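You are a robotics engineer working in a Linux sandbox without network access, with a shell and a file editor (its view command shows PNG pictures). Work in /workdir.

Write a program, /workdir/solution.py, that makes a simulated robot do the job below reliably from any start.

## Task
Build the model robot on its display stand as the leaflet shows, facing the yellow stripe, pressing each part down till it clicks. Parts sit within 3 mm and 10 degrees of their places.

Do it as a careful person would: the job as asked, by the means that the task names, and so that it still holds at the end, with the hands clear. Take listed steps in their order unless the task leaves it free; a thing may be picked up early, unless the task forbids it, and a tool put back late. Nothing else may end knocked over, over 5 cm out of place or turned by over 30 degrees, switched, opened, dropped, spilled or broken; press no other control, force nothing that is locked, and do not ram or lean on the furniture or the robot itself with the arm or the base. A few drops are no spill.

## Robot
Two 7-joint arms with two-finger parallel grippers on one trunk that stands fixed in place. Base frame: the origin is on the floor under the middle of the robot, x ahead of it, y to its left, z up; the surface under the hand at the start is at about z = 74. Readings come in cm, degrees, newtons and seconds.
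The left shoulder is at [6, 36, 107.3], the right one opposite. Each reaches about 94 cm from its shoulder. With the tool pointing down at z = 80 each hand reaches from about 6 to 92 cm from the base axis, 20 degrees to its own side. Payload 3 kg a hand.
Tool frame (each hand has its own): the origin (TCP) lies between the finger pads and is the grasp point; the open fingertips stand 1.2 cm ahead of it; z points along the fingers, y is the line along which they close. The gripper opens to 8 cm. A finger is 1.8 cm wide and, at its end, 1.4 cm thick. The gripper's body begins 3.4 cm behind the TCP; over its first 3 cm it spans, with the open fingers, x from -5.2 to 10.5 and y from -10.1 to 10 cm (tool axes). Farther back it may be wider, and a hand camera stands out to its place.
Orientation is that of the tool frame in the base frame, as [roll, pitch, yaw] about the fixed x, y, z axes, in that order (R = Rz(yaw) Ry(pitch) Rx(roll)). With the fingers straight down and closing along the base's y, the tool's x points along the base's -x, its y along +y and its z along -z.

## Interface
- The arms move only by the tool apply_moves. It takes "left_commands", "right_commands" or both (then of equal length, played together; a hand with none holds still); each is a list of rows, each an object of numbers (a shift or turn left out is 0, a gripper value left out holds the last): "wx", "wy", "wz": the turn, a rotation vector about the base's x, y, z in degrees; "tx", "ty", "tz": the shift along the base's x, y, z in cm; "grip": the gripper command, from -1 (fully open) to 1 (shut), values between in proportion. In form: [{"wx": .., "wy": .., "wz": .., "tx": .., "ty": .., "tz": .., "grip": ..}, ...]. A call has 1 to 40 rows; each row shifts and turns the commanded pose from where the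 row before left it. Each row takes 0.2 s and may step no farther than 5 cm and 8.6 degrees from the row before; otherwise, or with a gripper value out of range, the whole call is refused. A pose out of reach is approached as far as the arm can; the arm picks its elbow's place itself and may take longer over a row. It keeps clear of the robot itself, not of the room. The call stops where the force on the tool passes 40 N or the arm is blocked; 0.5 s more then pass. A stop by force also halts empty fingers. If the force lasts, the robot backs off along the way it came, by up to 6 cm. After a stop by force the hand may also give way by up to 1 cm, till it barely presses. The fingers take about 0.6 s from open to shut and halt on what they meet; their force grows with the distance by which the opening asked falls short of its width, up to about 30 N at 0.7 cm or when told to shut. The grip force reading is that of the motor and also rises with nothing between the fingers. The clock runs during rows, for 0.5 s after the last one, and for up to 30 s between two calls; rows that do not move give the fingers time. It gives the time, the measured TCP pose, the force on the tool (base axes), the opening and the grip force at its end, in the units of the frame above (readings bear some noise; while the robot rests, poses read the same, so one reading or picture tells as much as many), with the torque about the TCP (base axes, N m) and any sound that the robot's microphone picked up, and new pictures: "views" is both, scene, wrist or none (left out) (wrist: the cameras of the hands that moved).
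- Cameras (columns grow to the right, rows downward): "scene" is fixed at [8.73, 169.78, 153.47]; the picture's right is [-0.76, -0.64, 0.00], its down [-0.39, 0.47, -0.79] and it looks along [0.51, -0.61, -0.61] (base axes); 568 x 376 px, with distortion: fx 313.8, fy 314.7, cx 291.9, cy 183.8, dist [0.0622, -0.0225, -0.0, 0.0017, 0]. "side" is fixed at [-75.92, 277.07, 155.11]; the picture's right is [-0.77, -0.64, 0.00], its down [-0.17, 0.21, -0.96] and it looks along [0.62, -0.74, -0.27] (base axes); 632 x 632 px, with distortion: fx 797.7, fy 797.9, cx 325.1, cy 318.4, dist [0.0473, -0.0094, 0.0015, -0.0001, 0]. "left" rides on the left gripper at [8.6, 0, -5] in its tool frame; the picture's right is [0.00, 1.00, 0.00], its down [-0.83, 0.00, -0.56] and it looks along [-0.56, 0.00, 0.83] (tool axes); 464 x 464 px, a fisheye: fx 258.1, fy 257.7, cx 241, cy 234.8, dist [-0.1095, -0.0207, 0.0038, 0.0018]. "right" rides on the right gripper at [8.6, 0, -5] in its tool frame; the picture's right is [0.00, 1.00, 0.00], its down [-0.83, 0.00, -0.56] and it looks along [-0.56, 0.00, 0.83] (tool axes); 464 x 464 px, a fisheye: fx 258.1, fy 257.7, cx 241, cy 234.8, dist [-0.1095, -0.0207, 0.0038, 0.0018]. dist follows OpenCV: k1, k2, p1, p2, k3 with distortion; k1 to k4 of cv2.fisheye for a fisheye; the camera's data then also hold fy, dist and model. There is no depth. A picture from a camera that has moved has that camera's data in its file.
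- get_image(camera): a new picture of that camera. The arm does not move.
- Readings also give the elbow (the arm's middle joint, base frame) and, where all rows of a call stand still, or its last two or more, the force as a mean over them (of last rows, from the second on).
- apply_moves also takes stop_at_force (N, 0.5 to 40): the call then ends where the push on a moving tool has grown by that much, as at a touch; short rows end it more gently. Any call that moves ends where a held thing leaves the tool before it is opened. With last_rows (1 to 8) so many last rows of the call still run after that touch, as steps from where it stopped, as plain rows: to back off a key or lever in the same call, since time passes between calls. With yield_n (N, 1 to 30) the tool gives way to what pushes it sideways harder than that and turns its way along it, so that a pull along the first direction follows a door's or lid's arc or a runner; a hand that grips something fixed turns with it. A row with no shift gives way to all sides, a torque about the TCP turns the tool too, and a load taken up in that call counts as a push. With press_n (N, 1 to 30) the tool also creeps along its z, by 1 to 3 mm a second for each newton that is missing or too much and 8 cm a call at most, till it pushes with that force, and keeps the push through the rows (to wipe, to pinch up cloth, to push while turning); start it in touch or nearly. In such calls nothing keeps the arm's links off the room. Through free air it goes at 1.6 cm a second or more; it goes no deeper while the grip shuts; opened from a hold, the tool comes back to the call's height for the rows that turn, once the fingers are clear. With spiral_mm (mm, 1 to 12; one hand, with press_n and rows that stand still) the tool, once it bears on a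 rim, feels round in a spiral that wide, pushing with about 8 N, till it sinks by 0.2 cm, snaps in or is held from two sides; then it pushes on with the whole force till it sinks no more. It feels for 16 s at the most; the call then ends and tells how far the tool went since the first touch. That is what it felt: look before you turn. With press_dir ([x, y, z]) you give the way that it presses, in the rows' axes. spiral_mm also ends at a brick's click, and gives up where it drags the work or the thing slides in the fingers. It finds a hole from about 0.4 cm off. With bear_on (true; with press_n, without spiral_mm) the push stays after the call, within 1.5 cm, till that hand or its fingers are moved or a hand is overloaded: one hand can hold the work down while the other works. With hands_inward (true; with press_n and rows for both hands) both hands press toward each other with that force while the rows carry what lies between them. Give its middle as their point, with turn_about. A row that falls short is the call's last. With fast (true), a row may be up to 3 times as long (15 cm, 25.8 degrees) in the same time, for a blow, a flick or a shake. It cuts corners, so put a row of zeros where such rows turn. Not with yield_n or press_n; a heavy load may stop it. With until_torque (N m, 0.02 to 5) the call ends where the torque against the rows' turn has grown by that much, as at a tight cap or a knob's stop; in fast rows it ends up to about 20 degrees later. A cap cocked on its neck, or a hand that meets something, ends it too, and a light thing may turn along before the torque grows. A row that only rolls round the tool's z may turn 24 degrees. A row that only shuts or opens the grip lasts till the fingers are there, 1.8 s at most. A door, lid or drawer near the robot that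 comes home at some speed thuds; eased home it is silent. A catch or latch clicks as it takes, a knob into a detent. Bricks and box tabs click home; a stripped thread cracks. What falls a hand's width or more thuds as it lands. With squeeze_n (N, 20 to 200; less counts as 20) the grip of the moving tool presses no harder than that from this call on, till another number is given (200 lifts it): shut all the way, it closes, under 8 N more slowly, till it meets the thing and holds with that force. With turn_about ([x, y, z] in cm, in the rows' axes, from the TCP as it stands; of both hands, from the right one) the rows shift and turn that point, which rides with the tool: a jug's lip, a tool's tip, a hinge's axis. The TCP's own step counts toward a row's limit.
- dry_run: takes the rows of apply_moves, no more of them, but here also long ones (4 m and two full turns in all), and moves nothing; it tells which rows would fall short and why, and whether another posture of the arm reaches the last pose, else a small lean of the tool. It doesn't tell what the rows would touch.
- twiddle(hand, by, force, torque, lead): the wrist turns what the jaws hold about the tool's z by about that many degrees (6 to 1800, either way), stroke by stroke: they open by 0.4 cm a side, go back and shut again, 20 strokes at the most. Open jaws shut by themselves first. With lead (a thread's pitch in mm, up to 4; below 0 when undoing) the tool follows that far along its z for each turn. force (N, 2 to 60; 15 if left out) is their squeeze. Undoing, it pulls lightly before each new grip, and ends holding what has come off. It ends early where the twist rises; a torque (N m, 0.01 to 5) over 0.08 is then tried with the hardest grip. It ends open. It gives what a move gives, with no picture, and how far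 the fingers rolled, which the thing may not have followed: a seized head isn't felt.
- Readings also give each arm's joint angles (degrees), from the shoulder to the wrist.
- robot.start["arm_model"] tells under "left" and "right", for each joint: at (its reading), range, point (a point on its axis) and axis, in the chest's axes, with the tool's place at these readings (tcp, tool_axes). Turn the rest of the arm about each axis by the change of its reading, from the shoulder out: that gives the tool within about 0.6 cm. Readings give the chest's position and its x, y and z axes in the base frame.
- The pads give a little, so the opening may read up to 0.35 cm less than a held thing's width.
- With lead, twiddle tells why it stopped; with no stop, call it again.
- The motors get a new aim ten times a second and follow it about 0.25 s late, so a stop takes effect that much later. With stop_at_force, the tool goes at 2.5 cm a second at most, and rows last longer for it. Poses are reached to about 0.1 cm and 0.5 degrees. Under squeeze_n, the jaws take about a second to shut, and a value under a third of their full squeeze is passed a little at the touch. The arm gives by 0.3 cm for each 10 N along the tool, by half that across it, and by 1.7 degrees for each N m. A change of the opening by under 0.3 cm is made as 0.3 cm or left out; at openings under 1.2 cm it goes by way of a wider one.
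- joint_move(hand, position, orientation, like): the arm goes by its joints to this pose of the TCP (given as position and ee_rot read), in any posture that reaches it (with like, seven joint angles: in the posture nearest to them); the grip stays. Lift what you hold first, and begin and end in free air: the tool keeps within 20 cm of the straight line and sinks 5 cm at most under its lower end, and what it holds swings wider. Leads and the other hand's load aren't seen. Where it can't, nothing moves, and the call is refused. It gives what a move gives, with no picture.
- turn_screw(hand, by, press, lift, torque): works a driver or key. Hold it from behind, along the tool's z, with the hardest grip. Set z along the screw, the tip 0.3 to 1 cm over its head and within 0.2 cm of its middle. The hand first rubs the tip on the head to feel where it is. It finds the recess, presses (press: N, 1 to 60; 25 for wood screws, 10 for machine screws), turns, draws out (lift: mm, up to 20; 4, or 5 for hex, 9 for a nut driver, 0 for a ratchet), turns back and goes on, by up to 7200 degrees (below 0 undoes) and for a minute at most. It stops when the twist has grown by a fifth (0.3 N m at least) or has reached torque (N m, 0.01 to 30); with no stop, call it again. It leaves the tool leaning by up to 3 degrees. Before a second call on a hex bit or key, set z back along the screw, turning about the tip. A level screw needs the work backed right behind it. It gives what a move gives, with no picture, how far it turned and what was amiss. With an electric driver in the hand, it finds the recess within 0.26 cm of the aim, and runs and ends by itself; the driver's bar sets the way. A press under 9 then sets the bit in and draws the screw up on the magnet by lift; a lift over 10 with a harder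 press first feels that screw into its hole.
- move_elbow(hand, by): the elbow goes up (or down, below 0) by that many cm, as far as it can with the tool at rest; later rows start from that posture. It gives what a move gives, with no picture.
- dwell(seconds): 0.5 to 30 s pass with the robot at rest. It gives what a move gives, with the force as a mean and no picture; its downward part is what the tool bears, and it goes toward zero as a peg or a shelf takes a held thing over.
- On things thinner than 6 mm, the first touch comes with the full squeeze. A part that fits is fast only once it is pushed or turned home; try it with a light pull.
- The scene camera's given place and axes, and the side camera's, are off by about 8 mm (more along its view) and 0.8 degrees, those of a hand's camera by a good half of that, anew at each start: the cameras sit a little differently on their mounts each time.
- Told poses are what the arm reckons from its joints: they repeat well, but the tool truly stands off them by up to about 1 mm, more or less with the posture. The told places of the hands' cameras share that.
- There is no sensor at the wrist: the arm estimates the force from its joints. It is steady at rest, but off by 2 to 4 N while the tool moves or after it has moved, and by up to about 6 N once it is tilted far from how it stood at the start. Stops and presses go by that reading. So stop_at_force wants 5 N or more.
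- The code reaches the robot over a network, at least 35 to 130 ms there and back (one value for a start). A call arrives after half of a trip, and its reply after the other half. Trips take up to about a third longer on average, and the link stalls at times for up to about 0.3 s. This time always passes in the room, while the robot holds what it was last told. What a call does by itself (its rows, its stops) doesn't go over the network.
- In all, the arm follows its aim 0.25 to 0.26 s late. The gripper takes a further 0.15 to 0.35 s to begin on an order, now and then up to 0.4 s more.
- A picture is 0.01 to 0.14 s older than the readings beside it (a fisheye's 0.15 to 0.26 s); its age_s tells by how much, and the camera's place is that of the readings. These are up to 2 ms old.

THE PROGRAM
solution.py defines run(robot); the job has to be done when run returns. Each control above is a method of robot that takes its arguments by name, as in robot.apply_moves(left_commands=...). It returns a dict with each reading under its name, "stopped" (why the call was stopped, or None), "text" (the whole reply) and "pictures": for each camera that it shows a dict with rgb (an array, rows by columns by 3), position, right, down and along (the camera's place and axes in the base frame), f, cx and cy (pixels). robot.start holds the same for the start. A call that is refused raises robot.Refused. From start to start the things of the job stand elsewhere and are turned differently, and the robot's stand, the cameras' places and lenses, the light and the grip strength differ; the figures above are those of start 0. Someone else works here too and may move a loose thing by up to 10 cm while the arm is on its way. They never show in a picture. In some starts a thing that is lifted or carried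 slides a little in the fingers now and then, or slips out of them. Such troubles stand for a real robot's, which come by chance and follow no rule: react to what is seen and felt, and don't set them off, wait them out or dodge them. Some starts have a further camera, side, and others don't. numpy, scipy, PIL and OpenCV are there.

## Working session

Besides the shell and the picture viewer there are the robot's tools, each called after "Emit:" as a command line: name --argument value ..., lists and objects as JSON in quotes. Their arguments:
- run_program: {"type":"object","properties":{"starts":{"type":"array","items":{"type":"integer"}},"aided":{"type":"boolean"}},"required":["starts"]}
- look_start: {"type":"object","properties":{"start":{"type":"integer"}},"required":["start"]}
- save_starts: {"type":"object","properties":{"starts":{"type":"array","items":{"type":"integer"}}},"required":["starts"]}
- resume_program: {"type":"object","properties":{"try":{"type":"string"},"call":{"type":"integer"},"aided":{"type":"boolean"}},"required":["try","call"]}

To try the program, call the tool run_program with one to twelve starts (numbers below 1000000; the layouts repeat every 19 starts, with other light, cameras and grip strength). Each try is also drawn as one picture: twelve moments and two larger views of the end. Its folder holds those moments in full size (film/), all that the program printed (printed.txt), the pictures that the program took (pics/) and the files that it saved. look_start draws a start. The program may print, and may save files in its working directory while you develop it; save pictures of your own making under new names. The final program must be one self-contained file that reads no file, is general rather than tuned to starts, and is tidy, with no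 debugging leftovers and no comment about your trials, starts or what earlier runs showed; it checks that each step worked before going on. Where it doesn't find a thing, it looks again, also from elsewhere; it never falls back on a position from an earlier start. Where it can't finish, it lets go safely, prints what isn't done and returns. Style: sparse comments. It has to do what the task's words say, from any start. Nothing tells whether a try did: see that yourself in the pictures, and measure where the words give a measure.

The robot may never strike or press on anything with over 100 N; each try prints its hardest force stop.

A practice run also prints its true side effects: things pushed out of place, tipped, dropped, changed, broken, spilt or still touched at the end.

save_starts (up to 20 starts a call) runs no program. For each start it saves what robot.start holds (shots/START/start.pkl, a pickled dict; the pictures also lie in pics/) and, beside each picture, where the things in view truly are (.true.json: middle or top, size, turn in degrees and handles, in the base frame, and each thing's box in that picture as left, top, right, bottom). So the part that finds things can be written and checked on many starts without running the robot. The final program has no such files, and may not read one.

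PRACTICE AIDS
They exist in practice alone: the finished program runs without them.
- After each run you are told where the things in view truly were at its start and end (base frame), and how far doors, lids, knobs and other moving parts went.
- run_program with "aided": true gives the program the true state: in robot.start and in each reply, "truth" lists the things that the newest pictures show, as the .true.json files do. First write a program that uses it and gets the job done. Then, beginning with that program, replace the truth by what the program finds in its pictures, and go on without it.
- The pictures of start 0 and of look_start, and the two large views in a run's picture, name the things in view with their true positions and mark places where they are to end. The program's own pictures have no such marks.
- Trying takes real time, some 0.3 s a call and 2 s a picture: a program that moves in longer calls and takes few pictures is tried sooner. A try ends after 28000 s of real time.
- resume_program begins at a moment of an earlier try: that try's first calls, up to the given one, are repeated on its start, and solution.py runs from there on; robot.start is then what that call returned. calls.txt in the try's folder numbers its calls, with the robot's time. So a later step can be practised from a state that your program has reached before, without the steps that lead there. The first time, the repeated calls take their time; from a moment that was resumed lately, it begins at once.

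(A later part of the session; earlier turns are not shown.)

Emit:
run_program --starts '[150,151,152,153,154,155,156,157,158,159,160,161]'

```text
start 150: the program ran to its end; ended at 1604 s after 952 calls; force stops 0; side effects: none; picture: runs/035_start150/film.png
truly, at the start (base frame, cm): red trimmed leg middle [61.9, 4.2, 76.4], turned 19.0 degrees; green trimmed leg middle [62.1, -6.9, 76.3], turned 94.0 degrees; robot waist middle [55.2, 24.2, 75.7], turned -105.0 degrees; robot chest middle [61.5, 12.4, 77.3], turned 100.0 degrees; robot backpack middle [66.2, 55.3, 75.5], turned 85.0 degrees; red trimmed arm middle [71.8, 23.6, 76.7], turned 1.0 degrees; red shoulder guard middle [55.9, 38.9, 75.4], turned 179.0 degrees; green trimmed arm middle [76.2, -3.9, 76.2], turned 122.0 degrees; green shoulder guard middle [66.4, -11.8, 75.6], turned 93.0 degrees; robot head middle [79.8, -33.0, 76.4], turned 13.0 degrees; yellow beacon middle [79.1, -15.8, 75.5], turned 97.0 degrees; robot shield middle [64.3, -19.7, 75.9], turned 58.0 degrees; robot mallet middle [62.8, -27.4, 75.6], turned -176.0 degrees; blue craft board middle [68.5, 10.0, 76.2], turned -90.0 degrees; display stand middle [72.0, 10.0, 75.8], turned -90.0 degrees; washers drawer middle [68.1, -60.4, 108.3], slid to 0.0 (shut 0.0, open 9.5)
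truly, at the end (base frame, cm): red trimmed leg middle [71.6, 12.2, 80.0], turned -89.0 degrees; green trimmed leg middle [71.6, 7.6, 80.0], turned -90.0 degrees; robot waist middle [72.1, 9.9, 84.2], turned -90.0 degrees; robot chest middle [73.0, 9.9, 87.3], turned -90.0 degrees; robot backpack middle [75.0, 10.0, 88.3], turned -91.0 degrees; red trimmed arm middle [70.0, 14.6, 86.1], turned -89.0 degrees; red shoulder guard middle [72.2, 15.2, 89.5], turned -89.0 degrees; green trimmed arm middle [70.0, 5.2, 86.1], turned -89.0 degrees; green shoulder guard middle [72.2, 4.6, 89.5], turned 90.0 degrees; robot head middle [72.2, 9.9, 90.7], turned -89.0 degrees; yellow beacon middle [72.2, 9.9, 92.7], turned -155.0 degrees; robot shield middle [67.1, 4.4, 84.5], turned -89.0 degrees; robot mallet middle [67.5, 15.4, 87.3], turned -90.0 degrees; wind-up radio crank middle [74.2, 64.4, 83.9], turned to -0.0 degrees (shut 0.0, open 360.0); spares drawer middle [68.1, -60.4, 102.4], slid to 0.0 (shut 0.0, open 9.5); washers drawer middle [68.1, -60.4, 108.3], slid to 0.0 (shut 0.0, open 9.5)
truly, parts that move: washers drawer slides from 0 (shut) to 95 (open) mm: 0 at the start, 0 to 0 on the way, 0 at the end; spares drawer slides from 0 (shut) to 95 (open) mm: 0 at the start, 0 to 0 on the way, 0 at the end; calculator plus button slides from 0 (shut) to 2 (open) mm: -0 at the start, -0 to -0 on the way, -0 at the end; calculator clear button slides from 0 (shut) to 2 (open) mm: -0 at the start, -0 to -0 on the way, -0 at the end; calculator zero button slides from 0 (shut) to 2 (open) mm: -0 at the start, -0 to -0 on the way, -0 at the end; calculator equals button slides from 0 (shut) to 2 (open) mm: -0 at the start, -0 to -0 on the way, -0 at the end; wind-up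 radio crank turns from 0 (shut) to 360 (open) degrees: -0 at the start, -0 to -0 on the way, -0 at the end; wind-up radio mode switch slides from 0 (shut) to 16 (open) mm: 0 at the start, 0 to 0 on the way, 0 at the end
All parts are on the model.

start 151: the program ran to its end; ended at 1879 s after 1101 calls; force stops 0; side effects: none; picture: runs/035_start151/film.png
truly, at the start (base frame, cm): red trimmed leg middle [58.7, 25.8, 76.4], turned -60.0 degrees; green trimmed leg middle [67.4, -21.6, 76.3], turned 38.0 degrees; robot waist middle [61.3, 1.9, 76.0], turned -67.0 degrees; robot chest middle [74.7, 25.1, 77.3], turned -86.0 degrees; robot backpack middle [69.2, 45.2, 75.5], turned -88.0 degrees; red trimmed arm middle [75.5, 16.6, 76.7], turned 126.0 degrees; red shoulder guard middle [65.4, 35.6, 75.6], turned -160.0 degrees; green trimmed arm middle [75.9, -15.6, 76.2], turned 115.0 degrees; green shoulder guard middle [75.6, -23.9, 75.6], turned -18.0 degrees; robot head middle [57.3, -8.3, 76.4], turned 167.0 degrees; yellow beacon middle [68.7, -34.1, 75.5], turned -13.0 degrees; robot shield middle [55.2, -38.6, 75.7], turned 146.0 degrees; robot mallet middle [79.7, -30.3, 75.3], turned 0.0 degrees; wind-up radio crank middle [77.1, 53.5, 83.9], turned to -0.0 degrees (shut 0.0, open 360.0); wind-up radio mode switch middle [73.6, 54.4, 77.1], slid to 0.0 (shut 0.0, open 1.6); robot leaflet middle [92.9, -23.0, 87.3], turned -90.0 degrees
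truly, at the end (base frame, cm): red trimmed leg middle [71.7, 2.3, 80.0], turned -90.0 degrees; green trimmed leg middle [71.7, -2.3, 80.0], turned -90.0 degrees; robot waist middle [72.2, 0.0, 84.2], turned -90.0 degrees; robot chest middle [73.1, 0.0, 87.3], turned -90.0 degrees; robot backpack middle [75.1, 0.0, 88.3], turned -90.0 degrees; red trimmed arm middle [70.1, 4.6, 86.1], turned -89.0 degrees; red shoulder guard middle [72.3, 5.2, 89.5], turned 90.0 degrees; green trimmed arm middle [70.1, -4.7, 86.1], turned -90.0 degrees; green shoulder guard middle [72.3, -5.4, 89.5], turned -90.0 degrees; robot head middle [72.3, -0.1, 90.7], turned -90.0 degrees; yellow beacon middle [72.3, -0.1, 92.7], turned 160.0 degrees; robot shield middle [67.2, -5.6, 84.5], turned -92.0 degrees; robot mallet middle [67.6, 5.4, 87.3], turned -90.0 degrees; spares drawer middle [68.1, -70.4, 102.4], slid to 0.0 (shut 0.0, open 9.5); wind-up radio crank middle [77.1, 53.5, 83.9], turned to -0.0 degrees (shut 0.0, open 360.0); washers drawer middle [68.1, -70.4, 108.3], slid to 0.0 (shut 0.0, open 9.5)
truly, parts that move: wind-up radio crank turns from 0 (shut) to 360 (open) degrees: -0 at the start, -0 to -0 on the way, -0 at the end; wind-up radio mode switch slides from 0 (shut) to 16 (open) mm: 0 at the start, 0 to 0 on the way, 0 at the end; spares drawer slides from 0 (shut) to 95 (open) mm: 0 at the start, 0 to 0 on the way, 0 at the end; washers drawer slides from 0 (shut) to 95 (open) mm: 0 at the start, 0 to 0 on the way, 0 at the end; cells drawer slides from 0 (shut) to 95 (open) mm: -0 at the start, -0 to -0 on the way, -0 at the end; calculator plus button slides from 0 (shut) to 2 (open) mm: -0 at the start, -0 to -0 on the way, -0 at the end; calculator clear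 button slides from 0 (shut) to 2 (open) mm: -0 at the start, -0 to -0 on the way, -0 at the end; calculator zero button slides from 0 (shut) to 2 (open) mm: -0 at the start, -0 to -0 on the way, -0 at the end
All parts are on the model.

start 152: the program ran to its end; ended at 1604 s after 953 calls; force stops 0; side effects: none; picture: runs/035_start152/film.png
truly, at the start (base frame, cm): red trimmed leg middle [65.3, 12.2, 76.4], turned 19.0 degrees; green trimmed leg middle [62.1, -36.5, 76.3], turned -95.0 degrees; robot waist middle [63.6, 20.7, 76.0], turned -170.0 degrees; robot chest middle [66.9, 31.1, 77.3], turned 91.0 degrees; robot backpack middle [71.8, 40.7, 75.8], turned -78.0 degrees; red trimmed arm middle [51.7, 1.8, 76.7], turned 107.0 degrees; red shoulder guard middle [50.6, 34.2, 75.4], turned -64.0 degrees; green trimmed arm middle [74.8, -33.4, 75.9], turned -7.0 degrees; green shoulder guard middle [71.9, -14.4, 75.6], turned -109.0 degrees; robot head middle [50.4, -24.4, 76.1], turned -23.0 degrees; yellow beacon middle [74.9, -25.0, 75.5], turned -22.0 degrees; robot shield middle [64.0, -30.0, 75.9], turned 102.0 degrees; robot mallet middle [57.4, -37.7, 75.6], turned 41.0 degrees; blue craft board middle [63.5, 0.0, 76.2], turned -90.0 degrees; display stand middle [67.0, 0.0, 75.8], turned -90.0 degrees; calculator clear button middle [79.1, 19.1, 75.6], slid to -0.0 (shut 0.0, open 0.2)
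truly, at the end (base frame, cm): red trimmed leg middle [66.6, 2.3, 80.0], turned -89.0 degrees; green trimmed leg middle [66.6, -2.2, 80.0], turned -90.0 degrees; robot waist middle [67.1, 0.1, 84.2], turned -90.0 degrees; robot chest middle [68.0, 0.1, 87.3], turned -89.0 degrees; robot backpack middle [70.0, 0.1, 88.4], turned -89.0 degrees; red trimmed arm middle [65.0, 4.7, 86.1], turned -89.0 degrees; red shoulder guard middle [67.2, 5.4, 89.5], turned -89.0 degrees; green trimmed arm middle [65.1, -4.7, 86.1], turned -89.0 degrees; green shoulder guard middle [67.3, -5.2, 89.5], turned -90.0 degrees; robot head middle [67.2, 0.1, 90.7], turned -89.0 degrees; yellow beacon middle [67.2, 0.1, 92.7], turned 164.0 degrees; robot shield middle [62.2, -5.5, 84.5], turned -88.0 degrees; robot mallet middle [62.5, 5.5, 87.3], turned -89.0 degrees; spares drawer middle [63.1, -70.4, 102.4], slid to 0.0 (shut 0.0, open 9.5); wind-up radio crank middle [70.5, 58.6, 83.9], turned to -0.0 degrees (shut 0.0, open 360.0); washers drawer middle [63.1, -70.4, 108.3], slid to 0.0 (shut 0.0, open 9.5)
truly, parts that move: calculator clear button slides from 0 (shut) to 2 (open) mm: -0 at the start, -0 to -0 on the way, -0 at the end; spares drawer slides from 0 (shut) to 95 (open) mm: 0 at the start, 0 to 0 on the way, 0 at the end; washers drawer slides from 0 (shut) to 95 (open) mm: 0 at the start, 0 to 0 on the way, 0 at the end; cells drawer slides from 0 (shut) to 95 (open) mm: -0 at the start, -0 to -0 on the way, -0 at the end; calculator plus button slides from 0 (shut) to 2 (open) mm: -0 at the start, -0 to -0 on the way, -0 at the end; calculator zero button slides from 0 (shut) to 2 (open) mm: -0 at the start, -0 to -0 on the way, -0 at the end; calculator equals button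 slides from 0 (shut) to 2 (open) mm: -0 at the start, -0 to -0 on the way, -0 at the end; wind-up radio crank turns from 0 (shut) to 360 (open) degrees: -0 at the start, -0 to -0 on the way, -0 at the end
All parts are on the model.

start 153: the program ran to its end; ended at 1722 s after 1007 calls; force stops 0; side effects: none; picture: runs/035_start153/film.png
truly, at the start (base frame, cm): red trimmed leg middle [46.2, 24.5, 76.4], turned -105.0 degrees; green trimmed leg middle [52.6, -3.0, 76.3], turned -10.0 degrees; robot waist middle [66.4, 22.3, 76.0], turned -96.0 degrees; robot chest middle [55.3, 18.5, 77.3], turned -156.0 degrees; robot backpack middle [51.2, 44.0, 75.8], turned 23.0 degrees; red trimmed arm middle [48.1, 9.5, 76.7], turned 98.0 degrees; red shoulder guard middle [57.0, 36.3, 75.6], turned 27.0 degrees; green trimmed arm middle [56.8, -11.3, 76.2], turned 171.0 degrees; green shoulder guard middle [46.1, -17.1, 75.5], turned 105.0 degrees; robot head middle [67.9, -30.2, 76.4], turned 97.0 degrees; yellow beacon middle [69.4, -20.6, 75.5], turned 56.0 degrees; robot shield middle [46.4, -25.7, 75.9], turned 128.0 degrees; robot mallet middle [49.1, -35.1, 75.6], turned -140.0 degrees; robot leaflet middle [82.9, -18.0, 87.3], turned -90.0 degrees; calculator clear button middle [74.1, 24.1, 75.6], slid to -0.0 (shut 0.0, open 0.2); calculator zero button middle [74.1, 21.4, 75.6], slid to -0.0 (shut 0.0, open 0.2)
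truly, at the end (base frame, cm): red trimmed leg middle [61.6, 7.4, 80.0], turned -90.0 degrees; green trimmed leg middle [61.6, 2.8, 80.0], turned -90.0 degrees; robot waist middle [62.1, 5.0, 84.2], turned -90.0 degrees; robot chest middle [62.9, 5.0, 87.3], turned -90.0 degrees; robot backpack middle [65.0, 5.0, 88.4], turned -90.0 degrees; red trimmed arm middle [60.0, 9.7, 86.1], turned -90.0 degrees; red shoulder guard middle [62.2, 10.3, 89.5], turned -90.0 degrees; green trimmed arm middle [60.0, 0.4, 86.1], turned -90.0 degrees; green shoulder guard middle [62.2, -0.3, 89.5], turned -91.0 degrees; robot head middle [62.2, 5.0, 90.7], turned -91.0 degrees; yellow beacon middle [62.2, 5.0, 92.7], turned 160.0 degrees; robot shield middle [57.0, -0.4, 84.5], turned -90.0 degrees; robot mallet middle [57.5, 10.5, 87.3], turned -90.0 degrees; wind-up radio crank middle [66.4, 62.0, 83.9], turned to -0.0 degrees (shut 0.0, open 360.0); spares drawer middle [58.1, -65.4, 102.4], slid to 0.0 (shut 0.0, open 9.5); washers drawer middle [58.1, -65.4, 108.3], slid to 0.0 (shut 0.0, open 9.5)
truly, parts that move: calculator clear button slides from 0 (shut) to 2 (open) mm: -0 at the start, -0 to -0 on the way, -0 at the end; calculator zero button slides from 0 (shut) to 2 (open) mm: -0 at the start, -0 to -0 on the way, -0 at the end; spares drawer slides from 0 (shut) to 95 (open) mm: 0 at the start, 0 to 0 on the way, 0 at the end; washers drawer slides from 0 (shut) to 95 (open) mm: 0 at the start, 0 to 0 on the way, 0 at the end; cells drawer slides from 0 (shut) to 95 (open) mm: -0 at the start, -0 to -0 on the way, -0 at the end; calculator plus button slides from 0 (shut) to 2 (open) mm: -0 at the start, -0 to -0 on the way, -0 at the end; calculator equals button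 slides from 0 (shut) to 2 (open) mm: -0 at the start, -0 to -0 on the way, -0 at the end; wind-up radio crank turns from 0 (shut) to 360 (open) degrees: -0 at the start, -0 to -0 on the way, -0 at the end
All parts are on the model.

start 154: the program ran to its end; ended at 1813 s after 1124 calls; force stops 0; side effects: none; picture: runs/035_start154/film.png
truly, at the start (base frame, cm): red trimmed leg middle [64.3, 17.6, 76.4], turned -72.0 degrees; green trimmed leg middle [72.4, -23.6, 76.3], turned 70.0 degrees; robot waist middle [61.2, 26.5, 76.0], turned 133.0 degrees; robot chest middle [74.4, 15.3, 77.3], turned -53.0 degrees; robot backpack middle [61.0, 40.5, 75.8], turned 118.0 degrees; red trimmed arm middle [57.2, 5.1, 76.7], turned 101.0 degrees; red shoulder guard middle [76.1, 34.9, 75.6], turned 81.0 degrees; green trimmed arm middle [72.6, -15.7, 76.2], turned 84.0 degrees; green shoulder guard middle [76.4, -44.5, 75.4], turned -117.0 degrees; robot head middle [62.1, -36.7, 76.4], turned 173.0 degrees; yellow beacon middle [82.3, -33.5, 74.8], turned -16.0 degrees; robot shield middle [75.1, -31.5, 75.9], turned 81.0 degrees; robot mallet middle [60.8, -10.4, 75.6], turned -85.0 degrees; blue craft board middle [68.5, 0.0, 76.2], turned -90.0 degrees; display stand middle [72.0, 0.0, 75.8], turned -90.0 degrees
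truly, at the end (base frame, cm): red trimmed leg middle [71.6, 2.2, 80.0], turned -90.0 degrees; green trimmed leg middle [71.7, -2.4, 80.0], turned -89.0 degrees; robot waist middle [72.1, -0.1, 84.2], turned -89.0 degrees; robot chest middle [73.0, -0.1, 87.3], turned -89.0 degrees; robot backpack middle [75.0, -0.1, 88.3], turned -89.0 degrees; red trimmed arm middle [70.0, 4.6, 86.1], turned -89.0 degrees; red shoulder guard middle [72.1, 5.2, 89.5], turned 91.0 degrees; green trimmed arm middle [70.1, -4.8, 86.1], turned -90.0 degrees; green shoulder guard middle [72.3, -5.4, 89.5], turned -90.0 degrees; robot head middle [72.2, -0.1, 90.7], turned -90.0 degrees; yellow beacon middle [72.2, -0.1, 92.7], turned 158.0 degrees; robot shield middle [67.2, -5.6, 84.5], turned -90.0 degrees; robot mallet middle [67.4, 5.3, 87.3], turned -89.0 degrees; wind-up radio crank middle [76.1, 56.6, 83.9], turned to -0.0 degrees (shut 0.0, open 360.0); spares drawer middle [68.1, -70.4, 102.4], slid to 0.0 (shut 0.0, open 9.5); washers drawer middle [68.1, -70.4, 108.3], slid to 0.0 (shut 0.0, open 9.5)
truly, parts that move: spares drawer slides from 0 (shut) to 95 (open) mm: 0 at the start, 0 to 0 on the way, 0 at the end; washers drawer slides from 0 (shut) to 95 (open) mm: 0 at the start, 0 to 0 on the way, 0 at the end; cells drawer slides from 0 (shut) to 95 (open) mm: -0 at the start, -0 to -0 on the way, -0 at the end; calculator plus button slides from 0 (shut) to 2 (open) mm: -0 at the start, -0 to -0 on the way, -0 at the end; calculator clear button slides from 0 (shut) to 2 (open) mm: -0 at the start, -0 to -0 on the way, -0 at the end; calculator zero button slides from 0 (shut) to 2 (open) mm: -0 at the start, -0 to -0 on the way, -0 at the end; calculator equals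 button slides from 0 (shut) to 2 (open) mm: -0 at the start, -0 to -0 on the way, -0 at the end; wind-up radio crank turns from 0 (shut) to 360 (open) degrees: -0 at the start, -0 to -0 on the way, -0 at the end
All parts are on the model.

start 155: the program ran to its end; ended at 1816 s after 1035 calls; force stops 0; side effects: none; picture: runs/035_start155/film.png
truly, at the start (base frame, cm): red trimmed leg middle [58.0, -2.7, 76.4], turned -139.0 degrees; green trimmed leg middle [78.1, -36.2, 76.3], turned -129.0 degrees; robot waist middle [65.1, 7.8, 76.0], turned 161.0 degrees; robot chest middle [74.7, 15.1, 77.3], turned -86.0 degrees; robot backpack middle [58.4, 32.0, 75.8], turned -154.0 degrees; red trimmed arm middle [78.3, 4.3, 76.7], turned 47.0 degrees; red shoulder guard middle [61.7, 20.1, 75.6], turned 17.0 degrees; green trimmed arm middle [62.7, -32.5, 76.2], turned -108.0 degrees; green shoulder guard middle [69.5, -28.7, 75.6], turned 174.0 degrees; robot head middle [67.7, -52.8, 76.4], turned 109.0 degrees; yellow beacon middle [67.4, -46.3, 75.5], turned -12.0 degrees; robot shield middle [67.8, -38.7, 75.9], turned -145.0 degrees; robot mallet middle [69.6, -21.5, 75.6], turned 89.0 degrees; wind-up radio crank middle [75.3, 45.4, 83.9], turned to -0.0 degrees (shut 0.0, open 360.0); bunch of keys middle [62.0, 45.7, 74.3], turned 13.0 degrees; wind-up radio mode switch middle [71.8, 46.5, 77.1], slid to 0.0 (shut 0.0, open 1.6)
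truly, at the end (base frame, cm): red trimmed leg middle [71.6, -7.7, 80.0], turned -90.0 degrees; green trimmed leg middle [71.6, -12.3, 80.0], turned -91.0 degrees; robot waist middle [72.1, -10.0, 84.2], turned -90.0 degrees; robot chest middle [73.0, -10.0, 87.3], turned -90.0 degrees; robot backpack middle [75.0, -10.0, 88.3], turned -90.0 degrees; red trimmed arm middle [70.1, -5.3, 86.1], turned -91.0 degrees; red shoulder guard middle [72.3, -4.7, 89.5], turned -90.0 degrees; green trimmed arm middle [70.0, -14.6, 86.1], turned -91.0 degrees; green shoulder guard middle [72.2, -15.3, 89.5], turned -91.0 degrees; robot head middle [72.2, -10.0, 90.7], turned -91.0 degrees; yellow beacon middle [72.2, -10.0, 92.7], turned -113.0 degrees; robot shield middle [67.0, -15.4, 84.5], turned -90.0 degrees; robot mallet middle [67.6, -4.4, 87.3], turned -90.0 degrees; wind-up radio crank middle [75.3, 45.4, 83.9], turned to -0.0 degrees (shut 0.0, open 360.0); spares drawer middle [68.1, -80.4, 102.4], slid to 0.0 (shut 0.0, open 9.5); washers drawer middle [68.1, -80.4, 108.3], slid to 0.0 (shut 0.0, open 9.5)
truly, parts that move: wind-up radio crank turns from 0 (shut) to 360 (open) degrees: -0 at the start, -0 to -0 on the way, -0 at the end; wind-up radio mode switch slides from 0 (shut) to 16 (open) mm: 0 at the start, 0 to 0 on the way, 0 at the end; spares drawer slides from 0 (shut) to 95 (open) mm: 0 at the start, 0 to 0 on the way, 0 at the end; washers drawer slides from 0 (shut) to 95 (open) mm: 0 at the start, 0 to 0 on the way, 0 at the end; cells drawer slides from 0 (shut) to 95 (open) mm: -0 at the start, -0 to -0 on the way, -0 at the end; calculator plus button slides from 0 (shut) to 2 (open) mm: -0 at the start, -0 to -0 on the way, -0 at the end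; calculator clear button slides from 0 (shut) to 2 (open) mm: -0 at the start, -0 to -0 on the way, -0 at the end; calculator equals button slides from 0 (shut) to 2 (open) mm: -0 at the start, -0 to -0 on the way, -0 at the end
All parts are on the model.

start 156: the program ran to its end; ended at 1578 s after 1015 calls; force stops 0; side effects: none; picture: runs/035_start156/film.png
truly, at the start (base frame, cm): red trimmed leg middle [58.3, 8.7, 76.4], turned 14.0 degrees; green trimmed leg middle [57.1, -35.7, 76.3], turned 86.0 degrees; robot waist middle [56.8, 18.8, 76.0], turned 174.0 degrees; robot chest middle [71.0, 18.9, 77.3], turned -178.0 degrees; robot backpack middle [70.4, 32.1, 75.8], turned -11.0 degrees; red trimmed arm middle [75.8, 12.7, 76.7], turned 51.0 degrees; red shoulder guard middle [57.2, 26.6, 75.6], turned -103.0 degrees; green trimmed arm middle [67.4, -17.8, 76.2], turned -89.0 degrees; green shoulder guard middle [73.3, -50.1, 75.3], turned -7.0 degrees; robot head middle [79.2, -34.9, 76.4], turned 167.0 degrees; yellow beacon middle [68.3, -26.6, 75.5], turned -73.0 degrees; robot shield middle [67.5, -42.8, 75.9], turned -127.0 degrees; robot mallet middle [69.9, -36.9, 75.6], turned -100.0 degrees; blue craft board middle [68.5, -5.0, 76.2], turned -90.0 degrees; display stand middle [72.0, -5.0, 75.8], turned -90.0 degrees; wind-up radio crank middle [76.7, 50.6, 83.9], turned to -0.0 degrees (shut 0.0, open 360.0)
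truly, at the end (base frame, cm): red trimmed leg middle [71.6, -2.6, 80.0], turned -90.0 degrees; green trimmed leg middle [71.6, -7.3, 80.0], turned -89.0 degrees; robot waist middle [72.1, -4.9, 84.2], turned -90.0 degrees; robot chest middle [73.0, -4.9, 87.3], turned -89.0 degrees; robot backpack middle [75.0, -4.9, 88.4], turned -90.0 degrees; red trimmed arm middle [70.0, -0.3, 86.1], turned -89.0 degrees; red shoulder guard middle [72.2, 0.4, 89.5], turned 91.0 degrees; green trimmed arm middle [70.1, -9.6, 86.1], turned -90.0 degrees; green shoulder guard middle [72.3, -10.2, 89.5], turned 90.0 degrees; robot head middle [72.2, -4.9, 90.7], turned -89.0 degrees; yellow beacon middle [72.2, -5.0, 92.7], turned 163.0 degrees; robot shield middle [67.2, -10.5, 84.5], turned -88.0 degrees; robot mallet middle [67.5, 0.5, 87.3], turned -89.0 degrees; wind-up radio crank middle [76.7, 50.6, 83.9], turned to -0.0 degrees (shut 0.0, open 360.0); spares drawer middle [68.1, -75.4, 102.4], slid to 0.0 (shut 0.0, open 9.5); washers drawer middle [68.1, -75.4, 108.3], slid to 0.0 (shut 0.0, open 9.5)
truly, parts that move: wind-up radio crank turns from 0 (shut) to 360 (open) degrees: -0 at the start, -0 to -0 on the way, -0 at the end; spares drawer slides from 0 (shut) to 95 (open) mm: 0 at the start, 0 to 0 on the way, 0 at the end; washers drawer slides from 0 (shut) to 95 (open) mm: 0 at the start, 0 to 0 on the way, 0 at the end; cells drawer slides from 0 (shut) to 95 (open) mm: -0 at the start, -0 to -0 on the way, -0 at the end; calculator plus button slides from 0 (shut) to 2 (open) mm: -0 at the start, -0 to -0 on the way, -0 at the end; calculator clear button slides from 0 (shut) to 2 (open) mm: -0 at the start, -0 to -0 on the way, -0 at the end; calculator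 zero button slides from 0 (shut) to 2 (open) mm: -0 at the start, -0 to -0 on the way, -0 at the end; calculator equals button slides from 0 (shut) to 2 (open) mm: -0 at the start, -0 to -0 on the way, -0 at the end
All parts are on the model.

start 157: the program ran to its end; ended at 1650 s after 999 calls; force stops 0; side effects: none; picture: runs/035_start157/film.png
truly, at the start (base frame, cm): red trimmed leg middle [65.8, 6.7, 76.4], turned -106.0 degrees; green trimmed leg middle [62.9, -28.7, 76.3], turned 73.0 degrees; robot waist middle [64.3, 16.2, 76.0], turned 18.0 degrees; robot chest middle [69.1, 34.3, 77.3], turned -100.0 degrees; robot backpack middle [65.4, 46.6, 75.8], turned -56.0 degrees; red trimmed arm middle [78.2, 19.4, 78.1], turned -84.0 degrees; red shoulder guard middle [65.7, 24.0, 75.6], turned -155.0 degrees; green trimmed arm middle [78.0, -15.4, 76.2], turned -19.0 degrees; green shoulder guard middle [77.8, -8.7, 75.6], turned 33.0 degrees; robot head middle [68.1, -4.5, 76.4], turned -174.0 degrees; yellow beacon middle [60.1, -25.5, 74.9], turned -138.0 degrees; robot shield middle [84.9, -20.4, 75.9], turned 137.0 degrees; robot mallet middle [64.5, -35.1, 75.6], turned 79.0 degrees; blue craft board middle [73.5, 5.0, 76.2], turned -90.0 degrees; display stand middle [77.0, 5.0, 75.8], turned -90.0 degrees; washers drawer middle [73.1, -65.4, 108.3], slid to 0.0 (shut 0.0, open 9.5)
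truly, at the end (base frame, cm): red trimmed leg middle [76.6, 7.2, 80.0], turned -89.0 degrees; green trimmed leg middle [76.7, 2.6, 80.0], turned -89.0 degrees; robot waist middle [77.2, 4.9, 84.2], turned -90.0 degrees; robot chest middle [78.0, 4.9, 87.3], turned -90.0 degrees; robot backpack middle [80.1, 4.9, 88.3], turned -90.0 degrees; red trimmed arm middle [75.1, 9.6, 86.1], turned -90.0 degrees; red shoulder guard middle [77.2, 10.2, 89.5], turned -89.0 degrees; green trimmed arm middle [75.1, 0.2, 86.1], turned -90.0 degrees; green shoulder guard middle [77.3, -0.4, 89.5], turned 91.0 degrees; robot head middle [77.3, 4.9, 90.8], turned -89.0 degrees; yellow beacon middle [77.3, 4.9, 92.8], turned -118.0 degrees; robot shield middle [72.2, -0.6, 84.5], turned -91.0 degrees; robot mallet middle [72.5, 10.4, 87.3], turned -89.0 degrees; wind-up radio crank middle [79.7, 56.1, 83.9], turned to -0.0 degrees (shut 0.0, open 360.0); spares drawer middle [73.1, -65.4, 102.4], slid to 0.0 (shut 0.0, open 9.5); washers drawer middle [73.1, -65.4, 108.3], slid to 0.0 (shut 0.0, open 9.5)
truly, parts that move: washers drawer slides from 0 (shut) to 95 (open) mm: 0 at the start, 0 to 0 on the way, 0 at the end; spares drawer slides from 0 (shut) to 95 (open) mm: 0 at the start, 0 to 0 on the way, 0 at the end; cells drawer slides from 0 (shut) to 95 (open) mm: -0 at the start, -0 to -0 on the way, -0 at the end; calculator plus button slides from 0 (shut) to 2 (open) mm: -0 at the start, -0 to -0 on the way, -0 at the end; calculator clear button slides from 0 (shut) to 2 (open) mm: -0 at the start, -0 to -0 on the way, -0 at the end; calculator zero button slides from 0 (shut) to 2 (open) mm: -0 at the start, -0 to -0 on the way, -0 at the end; calculator equals button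 slides from 0 (shut) to 2 (open) mm: -0 at the start, -0 to -0 on the way, -0 at the end; wind-up radio crank turns from 0 (shut) to 360 (open) degrees: -0 at the start, -0 to -0 on the way, -0 at the end
All parts are on the model.

start 158: the program ran to its end; ended at 1686 s after 958 calls; force stops 0; side effects: none; picture: runs/035_start158/film.png
truly, at the start (base frame, cm): red trimmed leg middle [44.8, -2.1, 76.4], turned 167.0 degrees; green trimmed leg middle [61.6, -39.1, 76.3], turned 77.0 degrees; robot waist middle [51.3, 17.9, 76.0], turned 107.0 degrees; robot chest middle [59.7, 15.1, 77.3], turned -86.0 degrees; robot backpack middle [64.1, 23.1, 75.8], turned -144.0 degrees; red trimmed arm middle [49.2, 8.5, 76.7], turned -116.0 degrees; red shoulder guard middle [42.0, 18.5, 75.6], turned 165.0 degrees; green trimmed arm middle [57.6, -26.9, 76.2], turned 102.0 degrees; green shoulder guard middle [43.5, -30.0, 75.6], turned -154.0 degrees; robot head middle [54.9, -54.9, 76.2], turned -27.0 degrees; yellow beacon middle [66.9, -25.8, 74.7], turned -13.0 degrees; robot shield middle [45.2, -47.8, 75.9], turned -135.0 degrees; robot mallet middle [64.6, -34.2, 75.6], turned -45.0 degrees; robot leaflet middle [77.9, -33.0, 87.3], turned -90.0 degrees; folded glasses middle [50.2, -64.7, 76.1], turned -13.0 degrees; blue craft board middle [53.5, -10.0, 76.2], turned -90.0 degrees
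truly, at the end (base frame, cm): red trimmed leg middle [56.5, -7.8, 80.0], turned -90.0 degrees; green trimmed leg middle [56.5, -12.4, 80.0], turned -89.0 degrees; robot waist middle [57.0, -10.1, 84.2], turned -90.0 degrees; robot chest middle [57.9, -10.1, 87.3], turned -90.0 degrees; robot backpack middle [59.9, -10.1, 88.3], turned -90.0 degrees; red trimmed arm middle [54.9, -5.4, 86.1], turned -90.0 degrees; red shoulder guard middle [57.1, -4.8, 89.5], turned -90.0 degrees; green trimmed arm middle [55.0, -14.8, 86.1], turned -90.0 degrees; green shoulder guard middle [57.2, -15.4, 89.5], turned -90.0 degrees; robot head middle [57.1, -10.1, 90.7], turned -90.0 degrees; yellow beacon middle [57.1, -10.1, 92.7], turned 156.0 degrees; robot shield middle [52.0, -15.6, 84.5], turned -89.0 degrees; robot mallet middle [52.4, -4.6, 87.3], turned -90.0 degrees; wind-up radio crank middle [61.1, 46.2, 83.9], turned to -0.0 degrees (shut 0.0, open 360.0); spares drawer middle [53.1, -80.4, 102.4], slid to 0.0 (shut 0.0, open 9.5); folded glasses middle [50.2, -64.7, 76.1], turned -13.0 degrees
truly, parts that move: spares drawer slides from 0 (shut) to 95 (open) mm: 0 at the start, 0 to 0 on the way, 0 at the end; corks drawer slides from 0 (shut) to 95 (open) mm: 0 at the start, 0 to 0 on the way, 0 at the end; calculator plus button slides from 0 (shut) to 2 (open) mm: -0 at the start, -0 to -0 on the way, -0 at the end; calculator clear button slides from 0 (shut) to 2 (open) mm: -0 at the start, -0 to -0 on the way, -0 at the end; calculator zero button slides from 0 (shut) to 2 (open) mm: -0 at the start, -0 to -0 on the way, -0 at the end; calculator equals button slides from 0 (shut) to 2 (open) mm: -0 at the start, -0 to -0 on the way, -0 at the end; wind-up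 radio crank turns from 0 (shut) to 360 (open) degrees: -0 at the start, -0 to -0 on the way, -0 at the end; wind-up radio mode switch slides from 0 (shut) to 16 (open) mm: 0 at the start, 0 to 0 on the way, 0 at the end
All parts are on the model.

start 159: the program ran to its end; ended at 2021 s after 1098 calls; force stops 0; side effects: none; picture: runs/035_start159/film.png
truly, at the start (base frame, cm): red trimmed leg middle [40.5, -1.4, 75.8], turned 169.0 degrees; green trimmed leg middle [54.8, -22.6, 76.3], turned 23.0 degrees; robot waist middle [61.6, 22.4, 76.0], turned 99.0 degrees; robot chest middle [43.5, 34.5, 77.3], turned 87.0 degrees; robot backpack middle [66.4, 36.1, 75.8], turned 40.0 degrees; red trimmed arm middle [43.3, 8.2, 76.7], turned -139.0 degrees; red shoulder guard middle [52.7, 31.6, 75.6], turned -13.0 degrees; green trimmed arm middle [41.9, -10.7, 75.9], turned 170.0 degrees; green shoulder guard middle [50.8, -13.8, 75.6], turned -79.0 degrees; robot head middle [44.2, -39.8, 76.4], turned 56.0 degrees; yellow beacon middle [43.6, -26.5, 75.5], turned -1.0 degrees; robot shield middle [56.1, -37.3, 75.9], turned 6.0 degrees; robot mallet middle [64.0, -25.0, 75.6], turned -93.0 degrees; robot leaflet middle [77.9, -23.0, 87.3], turned -90.0 degrees; display stand middle [57.0, 0.0, 75.8], turned -90.0 degrees; blue craft board middle [53.5, 0.0, 76.2], turned -90.0 degrees
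truly, at the end (base frame, cm): red trimmed leg middle [56.6, 2.4, 80.0], turned -90.0 degrees; green trimmed leg middle [56.6, -2.2, 80.0], turned -89.0 degrees; robot waist middle [57.1, 0.1, 84.2], turned -90.0 degrees; robot chest middle [57.9, 0.1, 87.3], turned -90.0 degrees; robot backpack middle [60.0, 0.1, 88.3], turned -90.0 degrees; red trimmed arm middle [55.0, 4.7, 86.1], turned -90.0 degrees; red shoulder guard middle [57.2, 5.4, 89.5], turned -90.0 degrees; green trimmed arm middle [55.0, -4.6, 86.1], turned -90.0 degrees; green shoulder guard middle [57.2, -5.2, 89.5], turned -90.0 degrees; robot head middle [57.2, 0.1, 90.7], turned -90.0 degrees; yellow beacon middle [57.2, 0.1, 92.7], turned -111.0 degrees; robot shield middle [52.1, -5.5, 84.5], turned -90.0 degrees; robot mallet middle [52.5, 5.5, 87.3], turned -90.0 degrees; wind-up radio crank middle [58.5, 55.6, 83.9], turned to -0.0 degrees (shut 0.0, open 360.0); spares drawer middle [53.1, -70.4, 102.4], slid to 0.0 (shut 0.0, open 9.5); washers drawer middle [53.1, -70.4, 108.3], slid to 0.0 (shut 0.0, open 9.5)
truly, parts that move: spares drawer slides from 0 (shut) to 95 (open) mm: 0 at the start, 0 to 0 on the way, 0 at the end; washers drawer slides from 0 (shut) to 95 (open) mm: 0 at the start, 0 to 0 on the way, 0 at the end; calculator plus button slides from 0 (shut) to 2 (open) mm: -0 at the start, -0 to -0 on the way, -0 at the end; calculator clear button slides from 0 (shut) to 2 (open) mm: -0 at the start, -0 to -0 on the way, -0 at the end; calculator zero button slides from 0 (shut) to 2 (open) mm: -0 at the start, -0 to -0 on the way, -0 at the end; calculator equals button slides from 0 (shut) to 2 (open) mm: -0 at the start, -0 to -0 on the way, -0 at the end; wind-up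 radio crank turns from 0 (shut) to 360 (open) degrees: -0 at the start, -0 to -0 on the way, -0 at the end; wind-up radio mode switch slides from 0 (shut) to 16 (open) mm: 0 at the start, 0 to 0 on the way, 0 at the end
All parts are on the model.

start 160: the program ran to its end; ended at 1773 s after 969 calls; force stops 0; side effects: none; picture: runs/035_start160/film.png
truly, at the start (base frame, cm): red trimmed leg middle [42.9, 2.4, 76.4], turned 28.0 degrees; green trimmed leg middle [54.6, -36.8, 76.3], turned 6.0 degrees; robot waist middle [40.5, -3.7, 75.7], turned 90.0 degrees; robot chest middle [64.0, 17.6, 77.3], turned -58.0 degrees; robot backpack middle [59.4, 32.7, 75.8], turned -101.0 degrees; red trimmed arm middle [51.7, 2.0, 76.7], turned -175.0 degrees; red shoulder guard middle [41.6, 25.5, 75.6], turned -167.0 degrees; green trimmed arm middle [52.9, -24.0, 76.2], turned 4.0 degrees; green shoulder guard middle [57.0, -46.7, 75.6], turned -118.0 degrees; robot head middle [63.7, -49.1, 76.4], turned -179.0 degrees; yellow beacon middle [64.3, -39.6, 75.5], turned 37.0 degrees; robot shield middle [40.9, -32.0, 75.8], turned -116.0 degrees; robot mallet middle [46.8, -46.7, 75.6], turned 59.0 degrees; calculator clear button middle [69.1, 9.1, 75.6], slid to -0.0 (shut 0.0, open 0.2); calculator one button middle [71.6, 9.1, 75.6], slid to -0.0 (shut 0.0, open 0.2); calculator zero button middle [69.1, 6.4, 75.6], slid to -0.0 (shut 0.0, open 0.2)
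truly, at the end (base frame, cm): red trimmed leg middle [56.6, -7.8, 80.0], turned -90.0 degrees; green trimmed leg middle [56.6, -12.4, 80.0], turned -90.0 degrees; robot waist middle [57.1, -10.1, 84.2], turned -90.0 degrees; robot chest middle [57.9, -10.1, 87.3], turned -90.0 degrees; robot backpack middle [60.0, -10.1, 88.3], turned -90.0 degrees; red trimmed arm middle [55.0, -5.4, 86.1], turned -90.0 degrees; red shoulder guard middle [57.2, -4.8, 89.5], turned -90.0 degrees; green trimmed arm middle [55.0, -14.8, 86.1], turned -90.0 degrees; green shoulder guard middle [57.2, -15.4, 89.5], turned 90.0 degrees; robot head middle [57.1, -10.1, 90.8], turned -90.0 degrees; yellow beacon middle [57.1, -10.1, 92.7], turned -154.0 degrees; robot shield middle [52.1, -15.6, 84.5], turned -91.0 degrees; robot mallet middle [52.5, -4.6, 87.3], turned -90.0 degrees; wind-up radio crank middle [60.9, 41.7, 83.9], turned to -0.0 degrees (shut 0.0, open 360.0); spares drawer middle [53.1, -80.4, 102.4], slid to 0.0 (shut 0.0, open 9.5); folded glasses middle [53.0, -62.6, 76.1], turned 14.0 degrees
truly, parts that move: calculator clear button slides from 0 (shut) to 2 (open) mm: -0 at the start, -0 to -0 on the way, -0 at the end; calculator one button slides from 0 (shut) to 2 (open) mm: -0 at the start, -0 to -0 on the way, -0 at the end; calculator zero button slides from 0 (shut) to 2 (open) mm: -0 at the start, -0 to -0 on the way, -0 at the end; spares drawer slides from 0 (shut) to 95 (open) mm: 0 at the start, 0 to 0 on the way, 0 at the end; calculator plus button slides from 0 (shut) to 2 (open) mm: -0 at the start, -0 to -0 on the way, -0 at the end; calculator equals button slides from 0 (shut) to 2 (open) mm: -0 at the start, -0 to -0 on the way, -0 at the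 end; wind-up radio crank turns from 0 (shut) to 360 (open) degrees: -0 at the start, -0 to -0 on the way, -0 at the end; wind-up radio mode switch slides from 0 (shut) to 16 (open) mm: 0 at the start, 0 to 0 on the way, 0 at the end
All parts are on the model.

start 161: the program ran to its end; ended at 2100 s after 1172 calls; force stops 0; side effects: none; picture: runs/035_start161/film.png
truly, at the start (base frame, cm): red trimmed leg middle [53.1, 15.3, 76.4], turned 1.0 degrees; green trimmed leg middle [53.7, -12.2, 76.3], turned -134.0 degrees; robot waist middle [54.2, 25.5, 76.0], turned 179.0 degrees; robot chest middle [63.5, 26.0, 77.3], turned 96.0 degrees; robot backpack middle [54.9, 38.9, 75.8], turned -12.0 degrees; red trimmed arm middle [48.8, 6.2, 76.1], turned 177.0 degrees; red shoulder guard middle [51.9, 30.7, 75.6], turned 41.0 degrees; green trimmed arm middle [62.1, -44.6, 75.9], turned -122.0 degrees; green shoulder guard middle [70.1, -15.2, 75.6], turned -82.0 degrees; robot head middle [52.7, -39.0, 76.4], turned 4.0 degrees; yellow beacon middle [57.1, -23.8, 75.5], turned -49.0 degrees; robot shield middle [70.7, -26.3, 75.9], turned 137.0 degrees; robot mallet middle [63.0, -22.5, 75.6], turned -34.0 degrees; blue craft board middle [63.5, 0.0, 76.2], turned -90.0 degrees; display stand middle [67.0, 0.0, 75.8], turned -90.0 degrees; robot leaflet middle [87.9, -23.0, 87.3], turned -90.0 degrees
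truly, at the end (base frame, cm): red trimmed leg middle [66.7, 2.4, 80.0], turned -90.0 degrees; green trimmed leg middle [66.7, -2.2, 80.0], turned -90.0 degrees; robot waist middle [67.2, 0.1, 84.2], turned -90.0 degrees; robot chest middle [68.0, 0.1, 87.3], turned -90.0 degrees; robot backpack middle [70.1, 0.1, 88.4], turned -90.0 degrees; red trimmed arm middle [65.1, 4.8, 86.1], turned -90.0 degrees; red shoulder guard middle [67.3, 5.4, 89.5], turned -90.0 degrees; green trimmed arm middle [65.0, -4.6, 86.1], turned -90.0 degrees; green shoulder guard middle [67.2, -5.2, 89.5], turned -91.0 degrees; robot head middle [67.3, 0.1, 90.7], turned -90.0 degrees; yellow beacon middle [67.3, 0.1, 92.7], turned 156.0 degrees; robot shield middle [62.1, -5.4, 84.5], turned -92.0 degrees; robot mallet middle [62.6, 5.6, 87.3], turned -90.0 degrees; wind-up radio crank middle [70.8, 57.0, 83.9], turned to -0.0 degrees (shut 0.0, open 360.0); spares drawer middle [63.1, -70.4, 102.4], slid to 0.0 (shut 0.0, open 9.5); washers drawer middle [63.1, -70.4, 108.3], slid to 0.0 (shut 0.0, open 9.5)
truly, parts that move: spares drawer slides from 0 (shut) to 95 (open) mm: 0 at the start, 0 to 0 on the way, 0 at the end; washers drawer slides from 0 (shut) to 95 (open) mm: 0 at the start, 0 to 0 on the way, 0 at the end; cells drawer slides from 0 (shut) to 95 (open) mm: -0 at the start, -0 to -0 on the way, -0 at the end; calculator plus button slides from 0 (shut) to 2 (open) mm: -0 at the start, -0 to -0 on the way, -0 at the end; calculator clear button slides from 0 (shut) to 2 (open) mm: -0 at the start, -0 to -0 on the way, -0 at the end; calculator zero button slides from 0 (shut) to 2 (open) mm: -0 at the start, -0 to -0 on the way, -0 at the end; calculator equals button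 slides from 0 (shut) to 2 (open) mm: -0 at the start, -0 to -0 on the way, -0 at the end; wind-up radio crank turns from 0 (shut) to 360 (open) degrees: -0 at the start, -0 to -0 on the way, -0 at the end
All parts are on the model.
```

```bash
cd /workdir && ls -la solution.py && wc -l solution.py && ls runs | tail -20 && ls runs/035_start161 && for s in $(seq 150 161); do echo "== $s"; cat runs/035_start$s/printed.txt | tail -5; wc -l runs/035_start$s/calls.txt; done
```

```text
-rw-r--r-- 1 agent agent 127328 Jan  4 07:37 solution.py
2493 solution.py
034_start142
034_start143
034_start144
034_start145
034_start146
034_start147
034_start148
034_start149
035_start150
035_start151
035_start152
035_start153
035_start154
035_start155
035_start156
035_start157
035_start158
035_start159
035_start160
035_start161
calls.txt
film
film.png
pics
printed.txt
solution.py
== 150
All parts are on the model.
952 runs/035_start150/calls.txt
== 151
All parts are on the model.
1101 runs/035_start151/calls.txt
== 152
All parts are on the model.
953 runs/035_start152/calls.txt
== 153
All parts are on the model.
1007 runs/035_start153/calls.txt
== 154
All parts are on the model.
1124 runs/035_start154/calls.txt
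== 155
All parts are on the model.
1035 runs/035_start155/calls.txt
== 156
All parts are on the model.
1015 runs/035_start156/calls.txt
== 157
All parts are on the model.
999 runs/035_start157/calls.txt
== 158
All parts are on the model.
958 runs/035_start158/calls.txt
== 159
All parts are on the model.
1098 runs/035_start159/calls.txt
== 160
All parts are on the model.
969 runs/035_start160/calls.txt
== 161
All parts are on the model.
1172 runs/035_start161/calls.txt
```

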